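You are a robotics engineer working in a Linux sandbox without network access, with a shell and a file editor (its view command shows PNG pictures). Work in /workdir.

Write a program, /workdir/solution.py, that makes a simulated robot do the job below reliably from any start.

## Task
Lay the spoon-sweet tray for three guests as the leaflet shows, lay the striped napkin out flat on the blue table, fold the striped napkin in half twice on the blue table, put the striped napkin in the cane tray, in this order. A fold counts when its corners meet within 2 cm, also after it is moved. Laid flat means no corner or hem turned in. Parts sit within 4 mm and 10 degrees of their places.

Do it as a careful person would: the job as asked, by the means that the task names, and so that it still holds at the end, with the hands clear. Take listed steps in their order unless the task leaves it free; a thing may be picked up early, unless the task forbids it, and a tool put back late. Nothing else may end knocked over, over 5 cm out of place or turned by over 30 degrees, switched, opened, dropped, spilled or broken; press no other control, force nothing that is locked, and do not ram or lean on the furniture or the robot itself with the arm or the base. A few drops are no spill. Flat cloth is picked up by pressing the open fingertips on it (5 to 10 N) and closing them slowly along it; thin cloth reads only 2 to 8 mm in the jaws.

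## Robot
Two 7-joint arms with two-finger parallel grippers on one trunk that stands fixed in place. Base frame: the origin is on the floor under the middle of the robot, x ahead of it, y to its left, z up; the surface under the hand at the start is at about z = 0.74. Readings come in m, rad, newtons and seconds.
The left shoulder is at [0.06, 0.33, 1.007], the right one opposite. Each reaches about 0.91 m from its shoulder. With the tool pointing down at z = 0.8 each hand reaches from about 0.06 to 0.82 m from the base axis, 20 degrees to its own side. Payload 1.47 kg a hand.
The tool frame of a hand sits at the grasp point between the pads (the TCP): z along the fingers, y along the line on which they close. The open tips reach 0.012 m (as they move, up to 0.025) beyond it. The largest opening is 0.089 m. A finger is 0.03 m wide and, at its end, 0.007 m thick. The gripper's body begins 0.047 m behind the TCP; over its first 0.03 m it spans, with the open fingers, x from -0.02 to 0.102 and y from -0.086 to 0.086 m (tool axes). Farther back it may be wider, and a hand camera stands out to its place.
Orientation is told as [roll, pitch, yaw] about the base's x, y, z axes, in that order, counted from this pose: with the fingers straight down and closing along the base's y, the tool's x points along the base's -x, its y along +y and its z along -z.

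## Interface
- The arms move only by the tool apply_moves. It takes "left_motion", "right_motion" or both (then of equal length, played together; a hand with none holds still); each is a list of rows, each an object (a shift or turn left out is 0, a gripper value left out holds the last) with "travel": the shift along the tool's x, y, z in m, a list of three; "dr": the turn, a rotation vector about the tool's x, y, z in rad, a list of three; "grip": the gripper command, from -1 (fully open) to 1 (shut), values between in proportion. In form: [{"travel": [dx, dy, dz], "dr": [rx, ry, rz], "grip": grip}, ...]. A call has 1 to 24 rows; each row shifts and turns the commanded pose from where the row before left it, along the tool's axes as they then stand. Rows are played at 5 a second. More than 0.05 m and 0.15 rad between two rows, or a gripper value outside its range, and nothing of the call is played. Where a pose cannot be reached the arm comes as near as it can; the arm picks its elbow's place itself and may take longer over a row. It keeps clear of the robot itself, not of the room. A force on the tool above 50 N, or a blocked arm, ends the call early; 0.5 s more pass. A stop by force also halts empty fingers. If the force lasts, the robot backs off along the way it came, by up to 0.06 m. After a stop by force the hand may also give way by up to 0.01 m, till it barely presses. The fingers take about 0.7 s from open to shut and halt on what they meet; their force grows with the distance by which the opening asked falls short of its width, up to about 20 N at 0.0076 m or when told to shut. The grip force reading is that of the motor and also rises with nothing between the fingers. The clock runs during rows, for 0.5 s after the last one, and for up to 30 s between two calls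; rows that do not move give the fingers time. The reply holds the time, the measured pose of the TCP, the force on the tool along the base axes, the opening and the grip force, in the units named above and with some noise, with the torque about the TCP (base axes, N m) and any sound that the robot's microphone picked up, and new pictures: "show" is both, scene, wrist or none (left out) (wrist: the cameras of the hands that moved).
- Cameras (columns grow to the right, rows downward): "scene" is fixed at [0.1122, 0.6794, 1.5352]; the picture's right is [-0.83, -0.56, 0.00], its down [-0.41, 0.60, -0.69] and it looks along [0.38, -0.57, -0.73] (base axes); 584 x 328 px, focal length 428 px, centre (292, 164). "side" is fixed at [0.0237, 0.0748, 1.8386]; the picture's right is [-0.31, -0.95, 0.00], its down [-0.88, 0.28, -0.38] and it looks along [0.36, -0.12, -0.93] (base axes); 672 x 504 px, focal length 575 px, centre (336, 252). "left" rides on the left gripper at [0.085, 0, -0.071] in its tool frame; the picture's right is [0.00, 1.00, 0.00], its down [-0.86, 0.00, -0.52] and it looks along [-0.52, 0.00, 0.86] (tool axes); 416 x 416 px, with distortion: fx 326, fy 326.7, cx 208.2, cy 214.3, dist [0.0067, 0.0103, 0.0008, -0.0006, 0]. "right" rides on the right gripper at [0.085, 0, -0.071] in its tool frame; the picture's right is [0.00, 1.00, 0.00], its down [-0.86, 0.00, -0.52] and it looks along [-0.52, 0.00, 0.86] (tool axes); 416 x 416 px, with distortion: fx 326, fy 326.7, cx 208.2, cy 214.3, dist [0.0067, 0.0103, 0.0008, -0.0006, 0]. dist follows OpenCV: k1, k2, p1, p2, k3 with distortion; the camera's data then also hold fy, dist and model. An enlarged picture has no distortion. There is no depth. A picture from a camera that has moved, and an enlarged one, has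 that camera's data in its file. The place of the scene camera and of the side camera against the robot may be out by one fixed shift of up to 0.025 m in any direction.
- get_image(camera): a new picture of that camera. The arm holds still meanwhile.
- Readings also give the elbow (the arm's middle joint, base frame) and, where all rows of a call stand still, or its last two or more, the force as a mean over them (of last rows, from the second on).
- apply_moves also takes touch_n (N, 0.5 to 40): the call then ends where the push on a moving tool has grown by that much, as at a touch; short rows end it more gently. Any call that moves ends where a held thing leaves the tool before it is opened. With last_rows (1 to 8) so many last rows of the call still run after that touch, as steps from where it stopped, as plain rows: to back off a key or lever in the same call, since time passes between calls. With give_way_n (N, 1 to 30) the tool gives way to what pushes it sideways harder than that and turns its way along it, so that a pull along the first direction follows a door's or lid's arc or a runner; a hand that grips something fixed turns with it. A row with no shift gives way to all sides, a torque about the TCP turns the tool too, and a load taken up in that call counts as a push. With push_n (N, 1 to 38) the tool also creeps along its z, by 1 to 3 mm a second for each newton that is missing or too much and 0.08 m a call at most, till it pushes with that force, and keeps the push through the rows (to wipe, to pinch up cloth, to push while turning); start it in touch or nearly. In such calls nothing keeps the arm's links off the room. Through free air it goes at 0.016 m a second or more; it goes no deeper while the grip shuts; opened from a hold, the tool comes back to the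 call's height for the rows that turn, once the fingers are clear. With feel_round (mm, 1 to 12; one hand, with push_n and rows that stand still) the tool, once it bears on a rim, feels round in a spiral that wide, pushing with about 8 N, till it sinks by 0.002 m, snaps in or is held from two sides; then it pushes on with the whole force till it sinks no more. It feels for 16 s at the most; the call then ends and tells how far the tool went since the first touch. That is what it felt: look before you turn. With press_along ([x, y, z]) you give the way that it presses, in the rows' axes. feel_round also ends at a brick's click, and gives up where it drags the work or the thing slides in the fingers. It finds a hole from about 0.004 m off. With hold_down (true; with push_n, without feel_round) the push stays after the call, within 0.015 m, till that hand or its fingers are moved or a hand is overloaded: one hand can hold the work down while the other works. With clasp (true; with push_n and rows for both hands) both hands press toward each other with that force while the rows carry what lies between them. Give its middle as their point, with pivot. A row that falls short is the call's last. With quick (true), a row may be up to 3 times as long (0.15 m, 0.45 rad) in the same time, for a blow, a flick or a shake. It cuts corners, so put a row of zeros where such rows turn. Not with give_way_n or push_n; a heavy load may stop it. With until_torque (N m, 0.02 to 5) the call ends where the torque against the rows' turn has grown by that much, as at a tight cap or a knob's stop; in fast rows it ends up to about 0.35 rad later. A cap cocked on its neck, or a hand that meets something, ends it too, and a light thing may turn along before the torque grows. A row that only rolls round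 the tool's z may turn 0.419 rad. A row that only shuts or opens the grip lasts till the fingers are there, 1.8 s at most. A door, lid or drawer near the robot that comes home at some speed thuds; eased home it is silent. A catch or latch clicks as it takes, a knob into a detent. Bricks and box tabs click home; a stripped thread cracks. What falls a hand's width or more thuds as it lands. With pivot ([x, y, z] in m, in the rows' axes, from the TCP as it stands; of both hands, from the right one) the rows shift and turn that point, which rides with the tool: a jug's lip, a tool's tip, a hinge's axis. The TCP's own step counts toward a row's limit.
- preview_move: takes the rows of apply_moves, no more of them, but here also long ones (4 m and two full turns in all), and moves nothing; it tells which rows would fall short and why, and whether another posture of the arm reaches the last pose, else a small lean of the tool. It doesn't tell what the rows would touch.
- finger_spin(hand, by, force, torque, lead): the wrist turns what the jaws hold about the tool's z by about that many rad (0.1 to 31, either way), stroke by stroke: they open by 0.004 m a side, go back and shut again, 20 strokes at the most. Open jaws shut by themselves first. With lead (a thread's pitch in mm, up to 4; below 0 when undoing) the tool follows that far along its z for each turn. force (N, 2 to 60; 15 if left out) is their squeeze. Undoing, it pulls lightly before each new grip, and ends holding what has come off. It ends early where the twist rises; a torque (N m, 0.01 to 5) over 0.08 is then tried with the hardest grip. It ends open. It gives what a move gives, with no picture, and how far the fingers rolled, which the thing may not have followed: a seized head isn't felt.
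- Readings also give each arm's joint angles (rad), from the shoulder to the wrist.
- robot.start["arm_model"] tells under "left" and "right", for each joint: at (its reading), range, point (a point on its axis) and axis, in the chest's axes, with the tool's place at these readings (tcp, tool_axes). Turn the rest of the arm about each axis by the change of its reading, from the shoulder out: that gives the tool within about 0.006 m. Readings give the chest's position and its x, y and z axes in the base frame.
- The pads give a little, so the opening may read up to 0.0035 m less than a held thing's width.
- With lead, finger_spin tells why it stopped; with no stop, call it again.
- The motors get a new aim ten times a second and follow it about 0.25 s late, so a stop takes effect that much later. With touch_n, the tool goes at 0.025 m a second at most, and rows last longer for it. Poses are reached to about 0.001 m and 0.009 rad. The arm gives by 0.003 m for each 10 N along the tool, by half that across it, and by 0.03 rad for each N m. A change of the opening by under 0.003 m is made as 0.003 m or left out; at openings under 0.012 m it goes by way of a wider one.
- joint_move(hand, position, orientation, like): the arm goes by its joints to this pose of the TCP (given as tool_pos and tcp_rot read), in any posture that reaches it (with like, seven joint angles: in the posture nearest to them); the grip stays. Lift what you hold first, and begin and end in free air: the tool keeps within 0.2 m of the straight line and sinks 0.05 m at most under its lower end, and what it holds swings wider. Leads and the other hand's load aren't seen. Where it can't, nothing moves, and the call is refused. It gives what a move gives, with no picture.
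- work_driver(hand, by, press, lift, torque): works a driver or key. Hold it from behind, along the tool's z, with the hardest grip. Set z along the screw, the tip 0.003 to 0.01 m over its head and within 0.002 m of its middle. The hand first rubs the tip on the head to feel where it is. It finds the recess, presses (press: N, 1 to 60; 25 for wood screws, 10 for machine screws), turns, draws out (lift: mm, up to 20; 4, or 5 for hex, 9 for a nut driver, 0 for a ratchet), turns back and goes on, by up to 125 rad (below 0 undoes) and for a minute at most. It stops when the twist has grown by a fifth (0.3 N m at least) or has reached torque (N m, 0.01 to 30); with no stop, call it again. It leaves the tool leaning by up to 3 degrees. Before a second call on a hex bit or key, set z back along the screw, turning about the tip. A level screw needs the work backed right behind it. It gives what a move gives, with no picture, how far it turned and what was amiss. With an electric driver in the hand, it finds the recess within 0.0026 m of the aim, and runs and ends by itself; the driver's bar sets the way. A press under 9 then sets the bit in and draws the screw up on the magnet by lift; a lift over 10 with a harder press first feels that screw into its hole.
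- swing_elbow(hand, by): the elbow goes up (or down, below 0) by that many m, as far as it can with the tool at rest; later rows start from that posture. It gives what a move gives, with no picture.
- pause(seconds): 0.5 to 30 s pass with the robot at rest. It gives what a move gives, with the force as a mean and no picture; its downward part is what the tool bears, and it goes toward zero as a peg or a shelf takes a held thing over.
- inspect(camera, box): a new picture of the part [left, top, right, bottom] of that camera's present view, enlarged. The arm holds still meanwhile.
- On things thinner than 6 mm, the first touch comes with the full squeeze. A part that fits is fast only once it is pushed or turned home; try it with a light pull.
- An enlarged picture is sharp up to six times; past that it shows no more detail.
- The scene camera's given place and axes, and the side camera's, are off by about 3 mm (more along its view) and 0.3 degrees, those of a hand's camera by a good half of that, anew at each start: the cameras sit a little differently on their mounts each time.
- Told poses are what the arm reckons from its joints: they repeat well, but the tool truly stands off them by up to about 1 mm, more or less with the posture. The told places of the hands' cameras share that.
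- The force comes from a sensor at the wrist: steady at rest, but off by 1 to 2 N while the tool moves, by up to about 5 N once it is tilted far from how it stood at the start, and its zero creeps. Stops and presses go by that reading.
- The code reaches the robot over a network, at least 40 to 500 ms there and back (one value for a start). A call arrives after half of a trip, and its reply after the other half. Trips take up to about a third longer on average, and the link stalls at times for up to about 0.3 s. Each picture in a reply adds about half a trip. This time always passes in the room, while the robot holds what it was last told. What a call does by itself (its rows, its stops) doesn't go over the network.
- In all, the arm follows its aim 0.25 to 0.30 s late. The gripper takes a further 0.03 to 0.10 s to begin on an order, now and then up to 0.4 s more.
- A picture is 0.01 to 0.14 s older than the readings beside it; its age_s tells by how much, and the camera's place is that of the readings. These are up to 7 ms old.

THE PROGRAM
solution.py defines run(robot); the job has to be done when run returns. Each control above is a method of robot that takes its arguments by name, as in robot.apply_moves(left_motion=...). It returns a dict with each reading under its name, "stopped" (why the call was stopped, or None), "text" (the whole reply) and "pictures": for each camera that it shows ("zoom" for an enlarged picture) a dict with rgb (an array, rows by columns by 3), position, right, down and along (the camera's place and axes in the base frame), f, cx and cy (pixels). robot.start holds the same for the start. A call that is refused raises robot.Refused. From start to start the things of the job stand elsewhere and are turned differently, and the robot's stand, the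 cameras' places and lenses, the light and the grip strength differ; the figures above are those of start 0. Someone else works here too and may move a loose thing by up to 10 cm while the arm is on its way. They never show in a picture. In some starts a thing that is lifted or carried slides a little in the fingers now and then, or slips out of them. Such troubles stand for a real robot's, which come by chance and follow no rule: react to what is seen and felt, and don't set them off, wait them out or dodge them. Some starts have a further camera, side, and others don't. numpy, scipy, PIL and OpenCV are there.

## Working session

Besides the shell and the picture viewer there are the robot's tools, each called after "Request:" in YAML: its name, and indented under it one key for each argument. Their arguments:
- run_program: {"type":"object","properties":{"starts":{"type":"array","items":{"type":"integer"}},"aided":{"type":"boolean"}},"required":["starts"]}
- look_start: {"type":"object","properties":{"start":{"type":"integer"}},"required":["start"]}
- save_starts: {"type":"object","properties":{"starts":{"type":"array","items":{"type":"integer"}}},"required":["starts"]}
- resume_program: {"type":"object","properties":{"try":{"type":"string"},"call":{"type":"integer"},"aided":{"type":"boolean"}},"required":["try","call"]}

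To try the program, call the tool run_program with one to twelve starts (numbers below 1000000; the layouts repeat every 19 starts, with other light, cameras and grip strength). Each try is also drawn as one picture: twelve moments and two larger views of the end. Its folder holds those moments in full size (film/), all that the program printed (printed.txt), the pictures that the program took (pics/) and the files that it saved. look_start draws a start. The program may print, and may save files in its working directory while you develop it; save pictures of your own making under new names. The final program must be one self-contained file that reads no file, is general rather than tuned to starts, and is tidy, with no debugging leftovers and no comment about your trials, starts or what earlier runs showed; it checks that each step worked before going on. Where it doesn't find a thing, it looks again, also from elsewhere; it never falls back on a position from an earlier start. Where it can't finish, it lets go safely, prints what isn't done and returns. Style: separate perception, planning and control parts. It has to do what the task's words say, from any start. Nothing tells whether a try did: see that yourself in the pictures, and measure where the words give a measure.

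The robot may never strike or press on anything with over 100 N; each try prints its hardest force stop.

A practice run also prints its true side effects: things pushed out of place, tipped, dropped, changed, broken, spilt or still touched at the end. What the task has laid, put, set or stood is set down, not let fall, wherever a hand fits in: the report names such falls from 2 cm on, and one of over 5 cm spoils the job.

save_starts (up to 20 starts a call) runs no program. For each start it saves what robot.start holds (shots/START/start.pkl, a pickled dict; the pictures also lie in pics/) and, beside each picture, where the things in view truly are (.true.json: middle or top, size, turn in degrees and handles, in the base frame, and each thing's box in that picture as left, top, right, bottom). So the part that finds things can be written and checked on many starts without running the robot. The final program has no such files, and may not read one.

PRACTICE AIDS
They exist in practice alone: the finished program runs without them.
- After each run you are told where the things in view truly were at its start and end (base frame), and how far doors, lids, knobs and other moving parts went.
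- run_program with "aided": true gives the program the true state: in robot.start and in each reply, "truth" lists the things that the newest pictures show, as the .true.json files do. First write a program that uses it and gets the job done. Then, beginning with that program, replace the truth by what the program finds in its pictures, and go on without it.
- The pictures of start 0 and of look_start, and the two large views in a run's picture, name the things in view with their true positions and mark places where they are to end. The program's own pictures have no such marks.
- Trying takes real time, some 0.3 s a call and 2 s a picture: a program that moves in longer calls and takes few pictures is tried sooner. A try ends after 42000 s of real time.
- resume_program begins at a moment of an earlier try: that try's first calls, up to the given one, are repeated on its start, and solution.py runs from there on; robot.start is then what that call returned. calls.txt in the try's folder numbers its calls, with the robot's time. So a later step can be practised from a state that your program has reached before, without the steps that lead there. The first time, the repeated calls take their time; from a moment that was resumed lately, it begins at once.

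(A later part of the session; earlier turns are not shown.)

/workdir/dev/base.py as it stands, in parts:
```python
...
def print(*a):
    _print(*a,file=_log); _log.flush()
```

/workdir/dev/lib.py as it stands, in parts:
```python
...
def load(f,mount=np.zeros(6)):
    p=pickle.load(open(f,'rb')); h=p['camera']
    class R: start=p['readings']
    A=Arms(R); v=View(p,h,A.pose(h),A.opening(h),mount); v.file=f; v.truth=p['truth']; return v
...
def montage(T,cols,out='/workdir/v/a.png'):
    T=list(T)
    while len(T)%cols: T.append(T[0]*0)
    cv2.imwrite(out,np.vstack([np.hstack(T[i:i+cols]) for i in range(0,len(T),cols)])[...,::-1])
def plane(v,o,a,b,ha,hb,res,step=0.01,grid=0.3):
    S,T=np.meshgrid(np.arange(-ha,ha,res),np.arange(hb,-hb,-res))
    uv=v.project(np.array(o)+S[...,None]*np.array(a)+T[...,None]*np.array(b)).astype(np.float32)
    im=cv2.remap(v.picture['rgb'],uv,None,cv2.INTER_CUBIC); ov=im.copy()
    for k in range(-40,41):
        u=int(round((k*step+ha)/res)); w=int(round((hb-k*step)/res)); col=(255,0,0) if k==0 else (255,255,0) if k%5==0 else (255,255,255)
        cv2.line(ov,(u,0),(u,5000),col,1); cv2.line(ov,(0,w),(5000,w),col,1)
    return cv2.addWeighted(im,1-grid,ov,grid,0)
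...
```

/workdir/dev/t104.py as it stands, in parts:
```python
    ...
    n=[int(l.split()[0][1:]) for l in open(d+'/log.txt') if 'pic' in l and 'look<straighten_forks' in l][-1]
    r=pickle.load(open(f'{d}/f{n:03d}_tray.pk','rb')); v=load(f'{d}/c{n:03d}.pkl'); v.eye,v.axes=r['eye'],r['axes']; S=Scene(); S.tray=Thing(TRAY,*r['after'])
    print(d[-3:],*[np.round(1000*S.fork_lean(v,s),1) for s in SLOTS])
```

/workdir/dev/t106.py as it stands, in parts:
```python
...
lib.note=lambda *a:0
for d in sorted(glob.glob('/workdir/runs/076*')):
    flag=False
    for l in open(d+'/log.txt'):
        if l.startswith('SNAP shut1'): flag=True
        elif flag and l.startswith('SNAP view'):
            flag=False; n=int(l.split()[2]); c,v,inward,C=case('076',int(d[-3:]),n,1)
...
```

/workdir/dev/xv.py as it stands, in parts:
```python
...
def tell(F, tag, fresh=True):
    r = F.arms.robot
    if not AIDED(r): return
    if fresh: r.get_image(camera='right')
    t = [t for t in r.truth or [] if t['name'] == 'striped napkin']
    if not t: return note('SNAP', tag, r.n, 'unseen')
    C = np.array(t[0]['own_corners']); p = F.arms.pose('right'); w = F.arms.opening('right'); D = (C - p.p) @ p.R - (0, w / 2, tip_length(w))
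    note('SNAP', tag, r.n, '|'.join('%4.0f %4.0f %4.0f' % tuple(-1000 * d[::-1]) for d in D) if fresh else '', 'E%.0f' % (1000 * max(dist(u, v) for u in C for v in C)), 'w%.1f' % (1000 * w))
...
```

View /workdir/v/a.png

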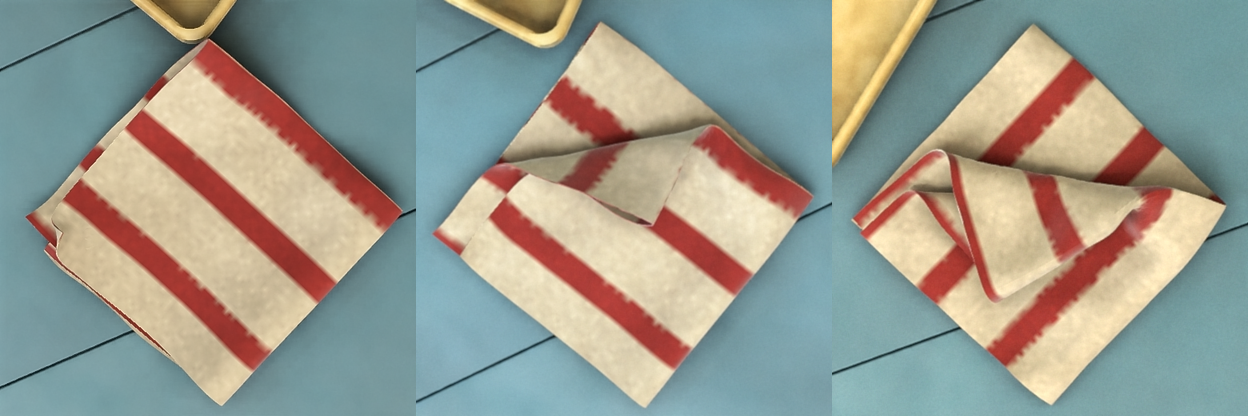

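```bash
cd /workdir/dev; cat > t109.py <<'EOF'
import sys,glob,re,pickle
from lib import *
def nap(d,n): return [t for t in pickle.load(open(f'{d}/c{n:03d}.pkl','rb'))['truth'] if t['name']=='striped napkin'][0]
out=[]
for d in sorted(glob.glob('/workdir/runs/076*')):
    flag=False
    for l in open(d+'/log.txt'):
        if l.startswith('SNAP shut1'): flag=True
        elif l.startswith('SNAP view'):
            n=int(l.split()[2])
            if flag: D=np.array(nap(d,n)['own_corners'])-nap(d,last)['own_corners']; out.append(np.round(np.sort(np.linalg.norm(D[:,:2],axis=1))[:2]*1000).astype(int).tolist())
            flag=False; last=n
print(out)
T=[]
for s,lo in ((330,261),(345,229),(358,155),(372,199),(371,262),(357,424),(341,350),(335,141),(331,250)):
    d=f'/workdir/runs/076_start{s}'; N=[int(l.split()[2]) for l in open(d+'/log.txt') if l.startswith('SNAP view') and int(l.split()[2])>=lo][1:9]
    for n in N:
        v=load(f'{d}/c{n:03d}.pkl'); t=nap(d,n); c=np.array(t['centre']); im=plane(v,[*c[:2],.745],[0,-1,0],[1,0,0],.2,.2,.0025,grid=0)[:160,:160].copy()
        for k,p in enumerate(t['own_corners']): cv2.putText(im,str(k),(int(76-(p[1]-c[1])/.0025),int(84-(p[0]-c[0])/.0025)),0,.4,(0,0,255),2)
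        cv2.putText(im,'%d:%d'%(s,n),(2,10),0,.35,(255,255,0),1); T.append(im)
montage(T,8)
EOF
OMP_NUM_THREADS=1 python3 t109.py
```

```text
[[9, 10], [3, 4], [1, 1], [4, 4], [10, 12], [1, 4], [1, 1], [9, 10], [1, 2], [2, 3], [4, 4], [5, 6], [1, 6], [4, 6], [5, 6], [5, 9], [6, 6], [2, 3], [0, 2], [4, 7], [6, 9], [10, 10], [3, 4], [11, 13], [2, 3]]
```

View /workdir/v/a.png

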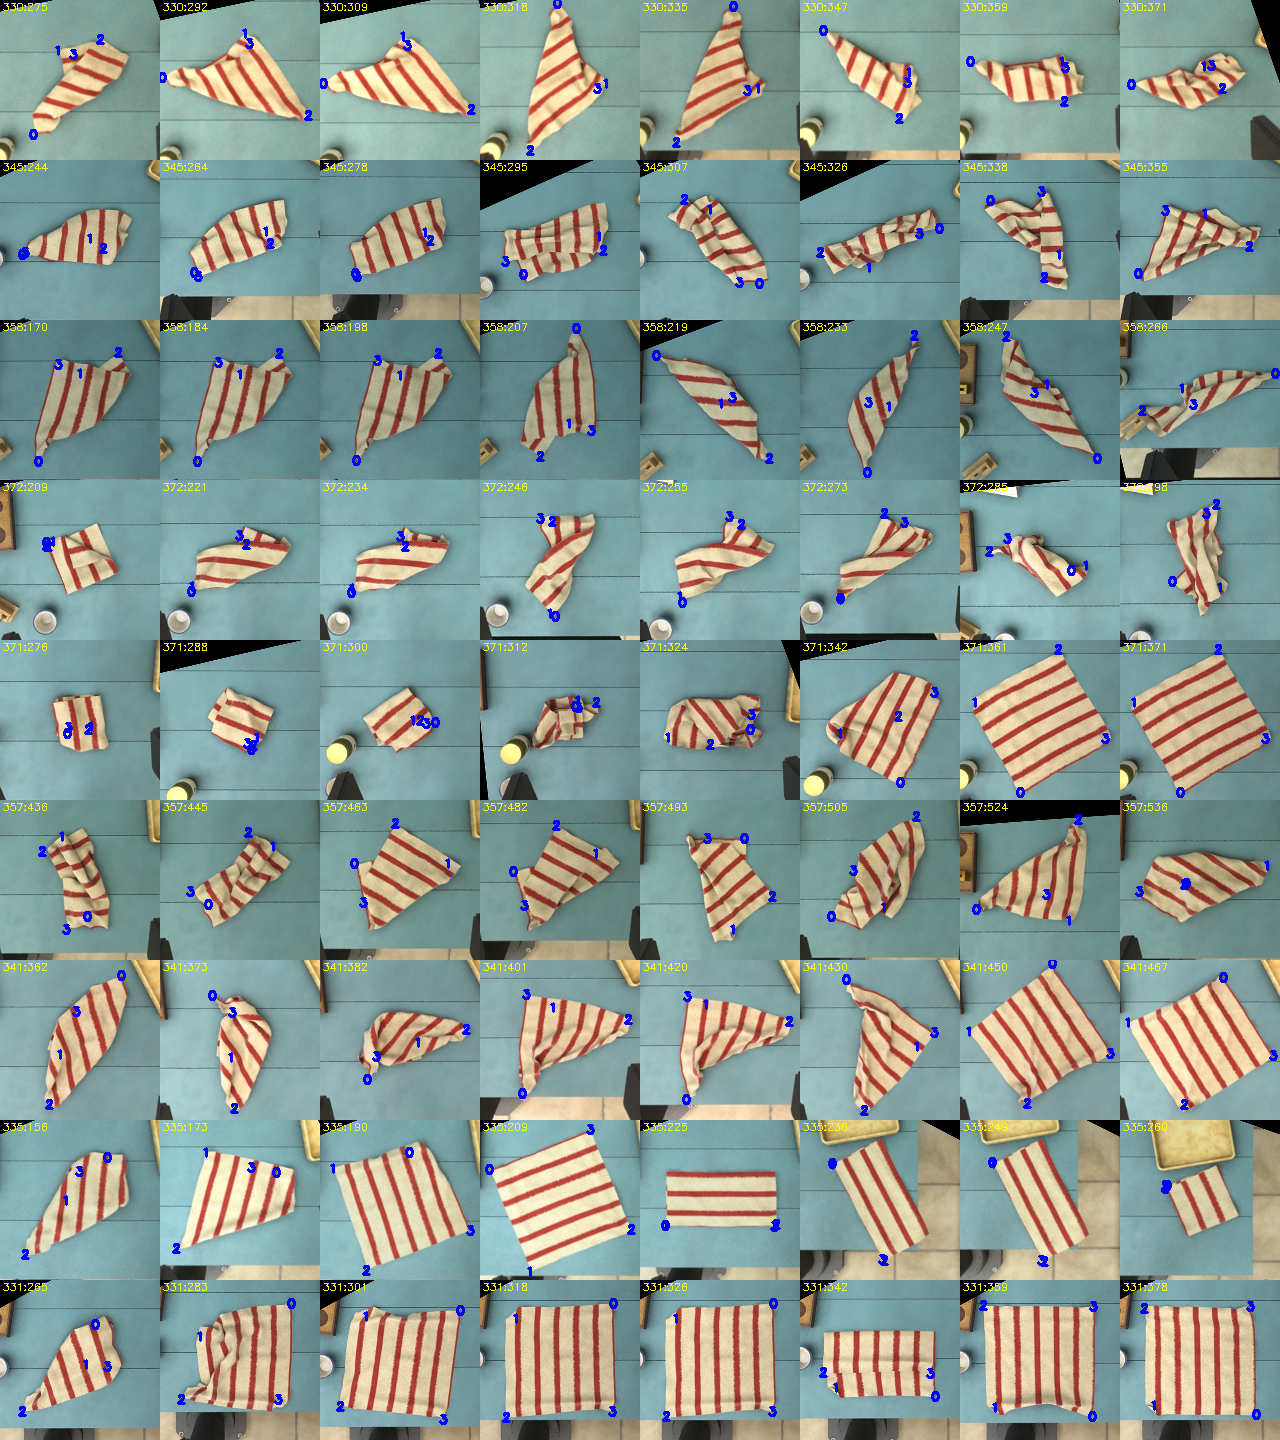

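```bash
cd /workdir/dev; ls; wc -l p*.py; cat p6_napkin.py
```

```text
_var.py
base.py
best.pk
build.py
cam.py
cl.py
corn.pk
cs.sh
debug.py
e1.py
e2.py
e3.py
e4.py
ed.py
f.sh
flat.pk
j078.py
judge.py
layouts.pk
lib.py
m1.py
m2.py
m3.py
m4.py
m5.py
m6.py
m7.py
m8.py
maps.py
mk.sh
mk2.py
mock.py
mont.py
moves.py
n1.py
n2.py
n3.py
old
ortho.py
p1_geometry.py
p2_perception.py
p2b_napkin.py
p3_planning.py
p3b_napkin.py
p4_control.py
p5_tray.py
p6_napkin.py
p9_run.py
pk.py
raw.py
s.py
snaps.py
state_157.pk
state_220.pk
state_221.pk
state_271.pk
state_p304.pk
sum.sh
t1.py
t10.py
t100.py
t101.py
t102.py
t103.py
t104.py
t105.py
t106.py
t107.py
t108.py
t109.py
t11.py
t12.py
t13.py
t14.py
t15.py
t16.py
t17.py
t18.py
t19.py
t2.py
t20.py
t21.py
t22.py
t22b.py
t23.py
t24.py
t25.py
t26.py
t27.py
t28.py
t29.py
t3.py
t30.py
t31.py
t32.py
t33.py
t34.py
t35.py
t36.py
t37.py
t38.py
t39.py
t4.py
t40.py
t41.py
t42.py
t43.py
t44.py
t45.py
t46.py
t47.py
t48.py
t49.py
t5.py
t50.py
t51.py
t52.py
t6.py
t60.py
t61.py
t62.py
t63.py
t64.py
t65.py
t66.py
t67.py
t68.py
t69.py
t7.py
t70.py
t71.py
t72.py
t73.py
t74.py
t75.py
t76.py
t77.py
t78.py
t79.py
t8.py
t80.py
t81.py
t82.py
t83.py
t84.py
t85.py
t86.py
t87.py
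t88.out
t88.py
t89.py
t9.py
t90.py
t91.py
t92.py
t93.py
t94.py
t95.py
t96.py
t97.py
t98.py
t99.py
tickets
tines.pk
x_measure.py
x_survey.py
xa.py
xb.py
xc.py
xd.py
xe.py
xf.py
xg.py
xh.py
xj.py
xk.py
xl.py
xlib.py
xlib2.py
xloop.py
xn.py
xp.py
xr.py
xr2.py
xs.py
xs2.py
xt.py
xv.py
xw.py
   168 p1_geometry.py
   533 p2_perception.py
   208 p2b_napkin.py
   183 p3_planning.py
   543 p3b_napkin.py
   239 p4_control.py
   378 p5_tray.py
   389 p6_napkin.py
    15 p9_run.py
     7 pk.py
  2663 total


ROUNDS = 52


class NapkinFolder:
    """Spreads the napkin, folds it twice and lays it in the cane tray."""

    def __init__(self, bench, check_tray):
        self.bench, self.arms, self.scene, self.check_tray = bench, bench.arms, bench.scene, check_tray
        self.site = self.pivot = self.basket_home = self.basket_aside = self.doubted = None
        self.shunned, self.wiped, self.spines = [], [], []
        self.last_share, self.may_turn, self.flipped = None, True, False
        self.stalls = self.nearly_flat = self.vain_wipes = 0

    def tidy_away(self):
        self.plan_room()
        try:
            self.fold_and_stow()
        finally:
            persist("the cane tray is not back in its place", self.slide_basket, self.basket_home)

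    def fold_and_stow(self):
        """Goes on from each shape that looks right, and back to spreading from any other."""
        for _ in range(ROUNDS):
            self.make_room()
            cloth, folds = self.view(), len(self.spines)
            try:
                if not cloth.lies_folded(folds, 0.002 * (folds == 0 and self.nearly_flat > 12)) or folds == 2 and not self.is_neat(cloth):
                    (self.give_up_folds if folds else self.flatten)(cloth)
                elif folds < 2:
                    (self.fold_across if folds else self.fold)(cloth)
                else:
                    return self.stow(cloth)
            except Setback as setback:
                note('SETBACK', setback)
                continue
        raise Trouble("the napkin is not " + ("laid flat and folded", "folded twice", "in the cane tray")[len(self.spines)])

    def is_neat(self, cloth):
        """Takes a close look at the napkin folded twice."""
        corner = corner_handle(cloth, self.spines)
        return cloth.lies_smooth(self.bench.look("right", cloth.view.square_round(cloth.box().corners())), corner.xy, corner.inward)

    def give_up_folds(self, cloth):
        """Slides a napkin that is folded amiss back from the table's edge, to be spread again by its open corners."""
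        self.shunned = [corner for spine in self.spines for corner in cloth.corners_toward(spine)]
        self.spines, self.stalls, self.may_turn = [], 0, True
        stops = [xy for xy in lane(self.scene.table)[::-1] if xy[1] > cloth.centre[1] + 0.03]
        if stops:
            self.slide(cloth, [(xy, 0.0) for xy in (*stops, folding_place(self.site))])

    def others(self):
        return [solid for solid in self.scene.solids() if solid is not self.scene.basket]

    def plan_room(self):
        """Chooses where the napkin is to lie, and where the cane tray is to stand for the time being."""
        bench, scene = self.bench, self.scene
        bench.take_turn("right")
        bench.calibrate("right", scene.basket)
        self.site, self.basket_home = plan_site(scene.table, self.others()), scene.basket.xy.copy()
        note('SITE', self.site.xy, self.site.yaw)
        self.pivot = plan_pivot(self.site, self.others())
        self.basket_aside = scene.basket.xy + plan_shift(scene.basket, self.site, self.pivot, scene.table, self.others())

    def make_room(self):
        if dist(self.scene.basket.xy, self.basket_aside) > 0.016:
            persist("the cane tray is in the napkin's way", self.slide_basket, self.basket_aside)

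    def find_basket(self):
        bench, scene = self.bench, self.scene
        bench.take_turn("right")
        bench.travel("right", overview_pose("right", scene.basket.xy, 0.33), MAX_OPENING)
        view = bench.look("right")
        if not scene.refresh(view, scene.basket):
            bench.survey()
            raise Setback("the cane tray is not where it was")
        return view

    def slide_basket(self, goal):
        arms, bench = self.arms, self.bench
        for _ in range(3):
            stripes, basket = stripes_in(self.find_basket(), self.scene), self.scene.basket
            shift = goal - basket.xy
            if np.linalg.norm(shift) < 0.012:
                return
            grasp = rim_grasp(basket, shift, self.others(), stripes)
            bench.travel("right", grasp.at_height(0.08), 0.022)
            arms.go("right", grasp.at_height(0.055))
            if arms.go("right", grasp, touch_n=5) == "done":
                arms.set_opening(["right"], 0.0, rows=4)
                note('RIM', arms.opening("right"), shift)
                if arms.opening("right") > 0.003:
                    arms.go("right", arms.pose("right").moved(shift), speed=0.1)
                    basket.xy = basket.xy + arms.pose("right").xy - grasp.xy
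                arms.set_opening(["right"], 0.016)
            arms.go("right", arms.pose("right").at_height(0.09))
        raise Setback("it does not follow the hand")

    def view(self):
        """Looks down on the napkin, from other places again until all of it is in the picture."""
        bench, scene = self.bench, self.scene
        for turn in (0.0, 0.0, 0.7, -0.7, 0.0):
            bench.take_turn("right")
            bench.travel("right", overview_pose("right", scene.napkin, 0.46, turn), MAX_OPENING)
            self.arms.unwind("right")
            cloth = Cloth([bench.look("right")], Grid.around(scene.napkin, 0.3, 0.001), scene)
            if cloth.found:
                scene.napkin = cloth.centre
            else:
                bench.survey()
            if cloth.whole:
                note('CLOTH', cloth, self.arms.robot.n)
                return cloth
        raise Trouble("the napkin is not to be seen in full")

    def touch_down(self, hand):
        """Lowers the fingertips until they touch close over the table."""
        for _ in range(3):
            self.arms.go(hand, self.arms.pose(hand).at_height(0.015), speed=0.02, touch_n=2)
            if self.arms.pose(hand).height < TIP_LENGTH + 0.007:
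                return
        if self.arms.pose(hand).height > TIP_LENGTH + 0.013 and self.arms.opening(hand) > 0.03:
            self.rise([hand for hand in HANDS if self.arms.pose(hand).height < 0.1])
            self.bench.survey()
            raise Setback("the fingers met something")

    def work_jaws(self, shifts, opening, push, rows):
        """Opens or shuts jaws that press on the table, while the hands shift over it."""
        arms = self.arms
        for hand in shifts:
            self.touch_down(hand)
        ramps = {hand: np.linspace(grip_command(arms.opening(hand)), grip_command(opening), rows + 1)[1:] for hand in shifts}
        steps = {hand: [*(shift @ arms.pose(hand).R[:2, :2] / rows).tolist(), 0.0] for hand, shift in shifts.items()}
        arms.play({hand: [STILL] * int(push / 5 + 1) + [{"grip": float(grip), "travel": steps[hand]} for grip in ramp]
                   for hand, ramp in ramps.items()}, push_n=push)

    def come_over(self, cloth, poses, opening):
        """Brings the hands close over poses on the cloth, if it still lies as it was seen."""
        hands = sorted(poses, reverse=True)
        for hand in hands:
            self.bench.travel(hand, poses[hand].at_height(0.13 if reach_margin(hand, poses[hand]) > 0.02 else 0.075), opening)
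        if cloth and not cloth.same_as(self.doubted) and not cloth.agrees_with(self.bench.look(hands[0]), self.scene):
            self.doubted = cloth
            raise Setback("it was moved")
        self.doubted = None
        self.arms.follow({hand: [poses[hand].at_height(0.042)] for hand in hands}, speed=0.12)

    def pinch_up(self, cloth, carry):
        """Pinches the cloth where a carry begins."""
        arms, hands, style = self.arms, list(carry.pinches), next(iter(carry.pinches.values())).style
        self.come_over(cloth, {hand: carry.start_pose(hand) for hand in hands}, style.opening)
        self.work_jaws({hand: pinch.shift for hand, pinch in carry.pinches.items()}, 0.0, style.push, round(style.opening / 0.005))
        if arms.readings["stopped"]:
            arms.set_opening(hands, 0.0, rows=3, push_n=style.push)
        note('PINCH', *['%s%.1f' % (hand[0], 1000 * arms.opening(hand)) for hand in hands], carry.margin, style)
        if min(arms.opening(hand) for hand in hands) < 0.0006:
            self.undo_pinches(carry)
            raise Setback("the jaws missed it")

    def undo_pinches(self, carry, wider=0.0):
        """Opens the jaws on the table, so that the cloth between the fingers lies flat again."""
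        opening = next(iter(carry.pinches.values())).style.opening
        shifts = {hand: pinch.shift_to_open(hand, self.arms.pose(hand), wider) for hand, pinch in carry.pinches.items()}
        self.work_jaws(shifts, opening + wider, 3, 7)
        self.rise(shifts)

    def rise(self, hands):
        self.arms.follow({hand: [self.arms.pose(hand).moved(up=0.07)] for hand in hands}, speed=0.15)

    def trace(self, carry, lines, speed=0.15):
        self.arms.follow_through(carry.poses(lines), speed)

    def stretch(self, carry):
        """Draws the hands apart until the hem between them is taut, and gives the span at which it just is not."""
        arms = self.arms
        arms.follow(carry.poses(carry.down[:1]), speed=0.012, touch_n=2)
        tips = [arms.pose(hand).p + TIP_LENGTH * arms.pose(hand).R[:, 2] for hand in HANDS]
        taut = (arms.force("right") - arms.force("left")) @ unit(tips[0] - tips[1]) / 2
        note('SPAN', carry.up[-1].span, dist(*tips), taut)
        return dist(*tips) - 0.003 - 0.001 * np.clip(taut, 0, 10)

    def flatten(self, cloth):
        """Wipes over a flaw in a napkin that is nearly flat, for as long as that helps. A flaw that outlasts
        wiping and spreading is tucked under, so the napkin is turned over. Any other napkin is spread."""
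        flaw, solids = cloth.flaw(), self.scene.solids()
        if cloth.share > 0.94 and cloth.has_size(0, slack=0.012) and DEEPEST_FLAWS[0] <= flaw.depth < 0.04:
            self.nearly_flat += 1
            wipe = plan_wipe(flaw, solids)
            if wipe.margin > 0 and all(dist(flaw.xy, old.xy) > 0.04 or flaw.depth < old.depth - 0.0025 for old in self.wiped):
                return self.wipe(cloth, flaw, wipe)
            self.vain_wipes += 1
            flip = self.vain_wipes > (flaw.depth < 0.011) and plan_flip(cloth, flaw, self.site, solids)
            if flip and flip.margin > -0.002:
                return self.flip(cloth, flip)
        self.spread(cloth)

    def flip(self, cloth, carry):
        """Lays the napkin with its free hem upside down, for the next spreading to take it by that hem."""
        note('FLIP', carry.down[-1], carry.margin)
        self.pinch_up(cloth, carry)
        self.trace(carry, carry.up + carry.down)
        self.undo_pinches(carry)
        self.scene.napkin, self.shunned, self.wiped = self.site.xy, [carry.down[2].end(hand) for hand in HANDS], []
        self.last_share, self.vain_wipes, self.may_turn, self.flipped = 0.4, 0, False, True

    def wipe(self, cloth, flaw, wipe):
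        arms, hand = self.arms, wipe.hand
        note('WIPE', hand, flaw, wipe.margin)
        self.bench.take_turn(hand)
        self.come_over(cloth, {hand: wipe.poses[0]}, WIPE_OPENINGS[0])
        self.touch_down(hand)
        rows = [dict(row_between(a, b), grip=grip_command(opening))
                for a, b, opening in zip(wipe.poses, wipe.poses[1:], WIPE_OPENINGS[1:])]
        arms.play({hand: [STILL] * 4 + rows}, push_n=5)
        self.rise([hand])
        self.wiped.append(flaw)

    def slide(self, cloth, stops):
        """Presses on the napkin and takes it through stops, each a place and the turn up to there."""
        stroke = plan_sliding([(cloth.centre, 0.0), *stops], self.scene.table, self.scene.solids())
        arms, hand = self.arms, stroke.hand
        note('TURN', hand, stops[-1][1], stroke.margin)
        if stroke.margin < -0.005:
            return
        self.bench.take_turn(hand)
        self.come_over(cloth, {hand: stroke.poses[0]}, PRESS_OPENING)
        arms.raise_elbow(hand)
        self.touch_down(hand)
        arms.play({hand: [STILL] * 3}, push_n=4)
        first = arms.pose(hand)
        arms.go(hand, *(pose.at_height(first.height) for pose in stroke.poses[1:]), speed=0.08, push_n=4)
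        goal, turn = arms.pose(hand).xy, arms.pose(hand).yaw - first.yaw
        self.rise([hand])
        self.shunned = [goal + turn2(turn) @ (spot - cloth.centre) for spot in self.shunned]
        self.scene.napkin, self.spines = goal, [spine + turn for spine in self.spines]

    def turn(self, cloth, angle, goal):
        self.slide(cloth, [*turning_at(self.pivot, angle), (goal, angle)])

    def spread(self, cloth):
        """Lays the napkin out by two of its tips, or else by one. Where that brings no gain, the pinch is varied."""
        first = self.last_share is None
        self.shunned, self.wiped = self.shunned + [flaw.xy for flaw in self.wiped[-1:]], []
        self.stalls = 0 if first or cloth.share > min(self.last_share + 0.06, 0.85) else self.stalls + 1
        self.last_share = cloth.share
        style, carry = OTHER_STYLES[(self.stalls - 1) % len(OTHER_STYLES)] if self.stalls else PLAIN, None
        stuck, self.flipped = self.flipped or self.stalls > 0 or cloth.share > 0.85 and not cloth.has_size(0), False
        setting = stuck, style, self.site, self.scene.table, self.scene.solids()
        if not first and self.stalls % 4 != 3 and cloth.share > 0.32:
            carry, turn = choose_spreading(cloth, self.shunned, *setting)
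            askew, off_site = abs(turn) > 0.3, dist(cloth.centre, self.site.xy) > 0.012
            turning = askew and self.may_turn and cloth.share < 0.94 or (askew or off_site) and not carry and cloth.share > 0.7
            self.may_turn = not turning
            if turning:
                self.turn(cloth, turn, self.site.xy)
                cloth = self.view()
                carry, _ = choose_spreading(cloth, self.shunned, *setting)
        if carry:
            self.pinch_up(cloth, carry)
            self.shunned = [carry.down[-1].end(hand) for hand in HANDS]
            self.trace(carry, carry.up, 0.18)
            span = self.stretch(carry)
            self.trace(carry, [replace(line, span=span) for line in carry.down])
        else:
            tip = choose_tug(cloth, self.shunned, first)
            carry = plan_tug(cloth, tip, style, 0.3 if self.stalls > 1 or self.shunned else 0.0, self.site, self.scene.solids())
            note('TUG', tip, carry.down[0], carry.margin)
            self.pinch_up(cloth, carry)
            self.shunned = []
            self.trace(carry, carry.up + carry.down, 0.15)
        self.undo_pinches(carry, WIDER_TO_SPREAD)
        self.scene.napkin = self.site.xy

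    def fold(self, cloth):
        carry = plan_fold(cloth, self.site, self.scene.table, self.scene.solids())
        if carry.margin < -0.008:
            return self.turn(cloth, wrap(self.site.yaw - cloth.box().yaw, np.pi / 2), self.site.xy)
        self.check_tray()
        note('FOLD', carry.up[0], carry.down[-1], carry.margin)
        self.pinch_up(cloth, carry)
        self.trace(carry, carry.up + carry.down, 0.12)
        self.let_go_of_spine()
        self.spines, self.scene.napkin = [carry.down[-1].yaw], carry.down[-1].moved(-0.05, 0).middle
        self.shunned, self.wiped, self.last_share, self.vain_wipes = [], [], 1.0, 0

    def let_go_of_spine(self):
        arms = self.arms
        arms.set_opening(HANDS, 0.012 + max(map(arms.opening, HANDS)), rows=3)
        arms.follow({hand: [pose.at(pose.p - 0.035 * pose.R[:, 2]), pose.at(pose.p - 0.05 * pose.R[:, 2] + 0.06 * UP)]
                     for hand, pose in zip(HANDS, map(arms.pose, HANDS))}, speed=0.1)
        arms.set_opening(HANDS, 0.04)

    def fold_across(self, cloth):
        """A pinch on the table is not sure of both layers. So the jaws take one end by its faces, and lay it on the other."""
        length = dist(*cloth.corners_toward(self.spines[0] + np.pi))
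        handle = self.take(cloth, lambda cloth: end_handle(cloth, self.spines[0], length))
        self.arms.follow_through({"right": plan_turnover(handle, length)}, 0.08)
        self.let_go_of_corner()
        self.spines = [handle.inward - np.pi / 2, handle.inward + np.pi]
        self.scene.napkin = handle.xy + turn2(handle.inward) @ (0.75 * length, -0.04)

    def stow(self, cloth):
        def handle_of(cloth):
            return corner_handle(cloth, self.spines)

        scene = self.scene
        if plan_stowing(scene.basket, self.others()).margin < 0.02:
            self.push_out(cloth, handle_of)
            persist("the cane tray is out of reach", self.slide_basket, toward_home(scene.basket, self.basket_home, scene.napkin))
            cloth = self.view()
        self.arms.follow_through({"right": plan_hoisting(self.take(cloth, handle_of))}, 0.1)
        self.lay_in_basket()
        if not lies_stowed(self.find_basket(), scene):
            self.fetch()
            raise Setback("it does not lie folded in the cane tray")

    def push_out(self, cloth, handle_of):
        """Slides the folded napkin until a handle of it juts out over the table's edge, and gives that as it then lies."""
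        table, ahead, edge = self.scene.table, heading(SCOOP_YAW), scooping_place(self.scene.table)
        for _ in range(5):
            if not cloth.fits_box(len(self.spines)):
                break
            handle = handle_of(cloth)
            turn, seen = wrap(SCOOP_YAW - handle.inward), edge - (edge_error(cloth.view, table, edge), 0.0)
            overhang = (seen[0] - handle.xy[0]) / ahead[0]
            note('OVERHANG', overhang, seen, handle.xy, turn)
            if abs(overhang - handle.overhang) < 0.0045 and abs(turn) < 0.1 and dist(handle.xy + overhang * ahead, seen) < 0.012:
                return replace(handle, overhang=overhang)
            stops = [(xy, 0.0) for xy in lane(table) if xy[1] < cloth.centre[1]] or turning_at(cloth.centre, turn * (abs(turn) > 0.5))
            self.slide(cloth, [*stops, (seen - handle.overhang * ahead + turn2(turn) @ (cloth.centre - handle.xy), turn)])
            cloth = self.view()
        raise Setback("it does not lie ready at the table's edge")

    def take(self, cloth, handle_of):
        """Takes all layers of a handle by their faces, and gives the handle as it lay."""
        arms = self.arms
        for _ in range(3):
            handle = self.push_out(cloth, handle_of)
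            poses = plan_scoop(handle)
            self.bench.travel("right", poses[0], SCOOP_OPENING)
            if arms.go("right", *poses[1:3], speed=0.08) == "done" and arms.go("right", *poses[3:], speed=0.03) == "done":
                self.work_upper_finger(0.0, 9)
                note('SCOOP %.1f' % (1000 * arms.opening("right")))
                if arms.opening("right") > 0.0015:
                    return handle
                self.let_go_of_corner()
            else:
                arms.go("right", poses[1].at_height(arms.pose("right").height), poses[0], speed=0.08)
            cloth = self.view()
        self.give_up_folds(cloth)
        raise Setback("the jaws missed it")

    def work_upper_finger(self, opening, rows):
        """Opens or shuts the right hand's leaning jaws with the lower fingertip staying where it is."""
        arms = self.arms
        openings, lower = np.linspace(arms.opening("right"), opening, rows + 1), -np.sign(arms.pose("right").R[2, 1])
        tips = np.array([(0.0, lower * width / 2, tip_length(width)) for width in openings])
        arms.play({"right": [{"travel": (before - after).tolist(), "grip": grip_command(width)}
                             for before, after, width in zip(tips, tips[1:], openings[1:])] + [STILL] * 2})

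    def let_go_of_corner(self):
        self.work_upper_finger(0.018, 3)
        pose = self.arms.pose("right")
        self.arms.go("right", *(pose.moved(-back * unit(pose.lean), up) for back, up in ((0.022, 0.012), (0.05, 0.03), (0.06, 0.08))), speed=0.06)

    def lay_in_basket(self):
        arms, scene = self.arms, self.scene
        yaw = bearing(scene.basket.xy - SHOULDER["right"][:2]) + 1.3
        arms.go("right", viewing_pose(lifted(scene.basket.xy, 0), 0.38, yaw, CAMERA_PITCH), speed=0.12)
        pose = arms.pose("right")
        hanging = Thing(Kind("napkin", (0.1, 0.025), 0.0, HANGING_DIAGONAL + 0.03), pose.xy, pose.yaw, pose.height - HANGING_DIAGONAL - 0.03)
        scene.refresh(self.bench.look("right"), scene.basket, [hanging], least_shift=0.004)
        stroke = plan_stowing(scene.basket, self.others())
        note('STOW', stroke.poses[-1], stroke.margin)
        arms.follow_through({"right": [stroke.poses[0].at_height(max(stroke.poses[0].height, pose.height)), *stroke.poses]}, 0.1)
        self.let_go_of_corner()

    def fetch(self):
        """Takes the napkin back to its site, if it lies on the cane tray."""
        self.spines = []
        self.make_room()
        stripes = stripes_in(self.find_basket(), self.scene)
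        if stripes:
            carry = plan_fetching(stripes, self.scene.basket, self.site, self.others())
            persist("the napkin is not folded", self.pinch_up, None, carry)
            self.trace(carry, carry.up + carry.down)
            self.undo_pinches(carry)
            self.scene.napkin = self.site.xy
```

```bash
cd /workdir/dev; cat p2b_napkin.py
```

```text
NAPKIN_SIDE = 0.27
NAPKIN = Kind("napkin", (NAPKIN_SIDE / 2, NAPKIN_SIDE / 2), 0.0, 0.002, period=np.pi / 2)
SHORTEST_SIDES = np.array([(0.264, 0.264), (0.122, 0.255), (0.12, 0.12)])
LONGEST_SIDES = np.array([(0.29, 0.29), (0.15, 0.292), (0.149, 0.15)])
DEEPEST_FLAWS = (0.0068, 0.0092, 0.016)
STRIPE_FROM_HEM = {True: 0.0445, False: 0.032}
STRIPE_PITCH, STRIPE_WIDTH = 0.0485, 0.013
REDNESS = np.array([1.0, -1.0, 0.0])


def is_cloth(colour):
    return colour @ WARMTH > 0.3


def crooked_share(xy, red, yaw):
    """The share of these points whose colour does not go with straight stripes that run about along or across a way."""
    ways = heading(yaw + np.add.outer((0, np.pi / 2), np.arange(-0.12, 0.121, 0.01)).ravel())
    waves = np.exp(2j * np.pi * xy[red] @ ways / STRIPE_PITCH).sum(0)
    best = np.abs(waves).argmax()
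    beside = np.abs(wrap(xy @ ways[:, best] - np.angle(waves[best]) * STRIPE_PITCH / (2 * np.pi), STRIPE_PITCH)) - STRIPE_WIDTH / 2
    return (np.where(red, beside, -beside) > 0.003).sum() / max(len(xy), 1)


@dataclass
class Tip:
    """A place where the napkin's outline juts out: the way it points, the angle that the outline turns by,
    and how much it looks like one of the napkin's own corners."""
    xy: np.ndarray
    outward: np.ndarray
    turn: float
    likeness: float


@dataclass
class Flaw:
    """A place on the napkin's proper outline, and how far inside of it the cloth ends."""
    xy: np.ndarray
    outward: np.ndarray
    depth: float


class Cloth:
    """The napkin as views from above show it: the patch of warm colour on the table that has the most red in it."""

    def __init__(self, views, grid, scene):
        self.grid, self.view = grid, views[0]
        in_picture = colour_field(views, grid, 0.001, lambda colour: 1) > 0
        views = [view.without(scene.solids()) for view in views]
        warm, gap = colour_field(views, grid, 0.001, is_cloth) > 0.5, scene.table.gap(grid.xy)
        warm = warm & (gap < -0.013) | ndimage.binary_opening(warm & (gap < -0.002), iterations=7)
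        self.red = colour_field(views, grid, 0.001, lambda colour: np.clip((colour @ REDNESS - 0.5) / 0.4, 0, 1))
        labels, count = ndimage.label(ndimage.binary_opening(warm, iterations=2))
        reds = ndimage.sum_labels(self.red, labels, np.arange(1, count + 2))
        self.mask = ndimage.binary_fill_holes(labels == reds.argmax() + 1)
        self.share = self.mask.sum() * (grid.cell / NAPKIN_SIDE) ** 2
        self.found = self.share > 0.08
        self.whole = self.found and in_picture[ndimage.binary_dilation(self.mask, iterations=3)].all()
        self.inside = (ndimage.distance_transform_edt(self.mask) - ndimage.distance_transform_edt(~self.mask)) * grid.cell
        if self.found:
            self.centre = grid.xy[self.mask].mean(0)
            self.outline = grid.xy[self.mask & ~ndimage.binary_erosion(self.mask)]

    def box(self):
        return box_round(self.outline)

    def corners(self):
        """The outline's four outermost points, counterclockwise."""
        ways = heading(self.box().yaw + (np.arange(4) + 0.5) * np.pi / 2)
        return self.outline[(self.outline @ ways).argmax(0)]

    def corners_toward(self, way):
        """The two corners of the side that faces a way."""
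        return sorted(self.corners(), key=lambda corner: corner @ heading(way))[2:]

    def tips(self):
        """The places that stay outermost over a wide range of directions, counterclockwise."""
        ways = heading(np.arange(120) * np.pi / 60)
        outermost, tips = self.outline[(self.outline @ ways).argmax(0)], []
        close = np.linalg.norm(outermost[:, None] - outermost, axis=-1) < 0.008
        while close.sum(1).max() >= 8:
            group = close[close.sum(1).argmax()].copy()
            outward = unit(ways[:, group].sum(1))
            xy = self.outline[(self.outline @ outward).argmax()]
            tips.append(Tip(xy, outward, group.sum() * np.pi / 60, self.corner_likeness(xy)))
            close[group] = close[:, group] = False
        return sorted(tips, key=lambda tip: bearing(tip.outward))

    def corner_likeness(self, xy):
        """How well two hems at a right angle, with the first stripe at its proper distance, fit at a point."""
        spots = xy + patch((-0.002, 0, 0.002), (-0.002, 0, 0.002))
        angles, short, best = np.arange(0, 2 * np.pi, 0.06), np.linspace(0.003, 0.024, 6), 0.0
        cloth, red = self.mask.astype(np.float32), self.red
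        for red_hem, mirror in itertools.product((True, False), (1, -1)):
            stripe = STRIPE_FROM_HEM[red_hem]
            long = np.linspace(0.003, stripe + 0.005, 10)
            tests = [(1 - cloth, patch(short - 0.004, (-0.003, -0.007))), (1 - cloth, patch((-0.003, -0.007), long - 0.004)),
                     (cloth, patch(short, 0.002)), (cloth, patch(0.002, long)),
                     (cloth - red, patch(short[:4], np.linspace(0.008, stripe - 0.01, 4))),
                     (red, patch(short[:4], (stripe - 0.003, stripe + 0.003))),
                     (0.3 + 0.7 * red if red_hem else 1 - red, patch(short, 0.0015))]
            axes = np.stack([heading(angles).T, mirror * heading(angles + np.pi / 2).T], 1)
            shares = [self.grid.read(layer, spots[:, None, None] + points @ axes).mean(-1) for layer, points in tests]
            best = max(best, np.prod(shares, 0).max())
        return best

    def frame(self):
        """The points where straight lines along the four sides meet."""
        corners, lines = self.corners(), []
        for a, b in zip(corners, np.roll(corners, -1, 0)):
            along, across = ((self.outline - a) @ turn2(bearing(b - a))).T
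            on_side = (np.abs(along - dist(a, b) / 2) < 0.43 * dist(a, b) + 0.002) & (np.abs(across) < 0.05)
            along, across = np.append(along[on_side], (0, 1e-3 + dist(a, b))), np.append(across[on_side], (0, 0))
            slope, offset = 0.0, np.median(across)
            for _ in range(6):
                slope, offset = np.polyfit(along, across, 1, w=1 / np.hypot(1, (across - slope * along - offset) / 0.002))
            normal = turn2(bearing(b - a)) @ (-slope, 1)
            lines.append((*normal, normal @ a + offset))
        pairs = [np.array([lines[k - 1], lines[k]]) for k in range(4)]
        return np.array([np.linalg.lstsq(pair[:, :2], pair[:, 2], rcond=None)[0] for pair in pairs])

    def bluntness(self, way):
        """How wide the outline is at its very end in a way."""
        left, middle, right = ((self.outline @ heading(way + aside)).max() for aside in (0.5, 0.0, -0.5))
        return (left + right - 2 * np.cos(0.5) * middle) / np.sin(0.5)

    def flaw(self):
        """The place where the napkin falls shortest of its frame, or where a corner is blunt."""
        frame = self.frame()
        spots = np.vstack(np.linspace(frame, np.roll(frame, 1, 0), 40))
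        depths = -self.grid.read(self.inside, spots)
        depths[:4] = np.maximum(depths[:4], [0.55 * self.bluntness(self.diagonal(bearing(xy - self.centre))) for xy in frame])
        worst = spots[depths.argmax()]
        ranges = np.linalg.norm(self.outline - worst, axis=1)
        near = self.outline[ranges < 1.15 * ranges.min() + 1e-4].mean(0)
        return Flaw(worst, unit(unit(worst - near) + unit(worst - self.centre)), depths.max())

    def diagonal(self, about):
        """The way of the diagonal that runs nearest to a given way."""
        return about + wrap(self.box().yaw + np.pi / 4 - about, np.pi / 2)

    def has_size(self, folds, slack=0.0):
        """Whether the sides are as long as those of the napkin folded so many times."""
        framed, outer = (np.sort(np.linalg.norm(four - np.roll(four, 1, 0), axis=1)) for four in (self.frame(), self.corners()))
        return ((framed > SHORTEST_SIDES[folds].repeat(2) - slack).all()
                and (np.maximum(framed, outer) < LONGEST_SIDES[folds].repeat(2) + slack).all())

    def fits_box(self, folds):
        """Whether the rectangle round the napkin is about that of the one folded so many times, even if a corner droops."""
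        sides = 2 * np.sort(self.box().kind.half)
        return (0.9 * SHORTEST_SIDES[folds] < sides).all() and (sides < LONGEST_SIDES[folds] + 0.006 * folds).all()

    def lies_folded(self, folds, slack=0.0):
        """Whether the outline is that of the napkin folded so many times, with no corner or hem turned in."""
        return self.has_size(folds, slack) and self.flaw().depth < DEEPEST_FLAWS[folds] + slack

    def lies_smooth(self, close_view, corner, inward):
        """Whether the top layers of the napkin folded twice lie flat out to its open corner:
        a layer that is turned back or rucked breaks the stripes, and a curled corner has another shade."""
        colour, seen = close_view.sample(lifted(self.grid.xy, 0.004))
        redness, from_sides = colour @ REDNESS, (self.grid.xy - corner) @ turn2(inward - np.pi / 4)
        face = seen & (self.inside > 0.009) & (from_sides.min(-1) > 0.012)
        crooked = crooked_share(self.grid.xy[face], redness[face] > 0.8, inward - np.pi / 4)
        plain = seen & (self.inside > 0.003) & ~ndimage.binary_dilation(redness > 0.62)
        shade = ndimage.gaussian_filter((colour[..., 0] - np.median(colour[plain, 0])) * plain, 0.0025 / self.grid.cell)
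        shade = shade[np.abs(np.linalg.norm(from_sides, axis=-1) - 0.025) < 0.015]
        note('SMOOTH crooked %.4f shade %.2f %.2f' % (crooked, shade.min(), shade.max()))
        return crooked < 0.003 and np.abs(shade).max() < 0.145

    def same_as(self, other):
        return other is not None and np.abs(other.grid.read(other.inside, self.outline)).mean() < 0.004

    def agrees_with(self, view, scene):
        """Whether a closer view still shows the napkin's edge where it was."""
        colour, seen = view.without(scene.solids()).sample(lifted(self.grid.xy, 0.001))
        band = seen & (np.abs(np.abs(self.inside) - 0.012) < 0.005) & (scene.table.gap(self.grid.xy) < -0.005)
        return band.sum() < 300 or (is_cloth(colour) == self.mask)[band].mean() > (0.85 if self.share > 0.9 else 0.72)


def edge_error(view, table, near):
    """How much farther out than it is thought to be a view shows the table's edge round a point of it."""
    grid = Grid.around(near, 0.16, 0.001)
    top = ndimage.binary_opening(colour_field([view], grid, 0.0, is_table) > 0.5, iterations=2)
    gap = table.gap(grid.xy)
    outermost = np.where(top & (gap < 0.015), gap, -1.0).max(0)
    found = outermost[(outermost > -0.012) & (table.gap(grid.xy[-1]) < -0.02)]
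    return float(np.median(found)) if len(found) > 30 else 0.0


def stripes_in(view, scene):
    """The smallest rectangle round the napkin's stripes near the cane tray, or None if none lie in that tray."""
    grid = Grid.around(scene.basket.xy, 0.16, 0.001)
    view = view.without([solid for solid in scene.solids() if solid is not scene.basket])
    red = grid.xy[ndimage.binary_opening(colour_field([view], grid, 0.01, lambda colour: colour @ REDNESS > 1.0) > 0.5, iterations=2)]
    if (scene.basket.gap(red) < -0.01).sum() > 200:
        return box_round(red)


def lies_stowed(view, scene):
    """Whether straight stripes, as long as those of the napkin folded twice, lie within the cane tray."""
    stripes = stripes_in(view, scene)
    if stripes is None or min(stripes.kind.half) < 0.028 or abs(max(stripes.kind.half) - NAPKIN_SIDE / 4) > 0.011:
        return False
    face = stripes.outward(patch(*(np.arange(-half, half, 0.001) for half in np.minimum(stripes.kind.half, 0.05))))
    crooked = crooked_share(face, view.sample(lifted(face[None], 0.01))[0][0] @ REDNESS > 0.8, stripes.yaw)
    note('STOWED', stripes.kind.half, scene.basket.inward(stripes.xy), crooked)
    return scene.basket.gap(stripes.corners()).max() < 0.0 and crooked < 0.05
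```

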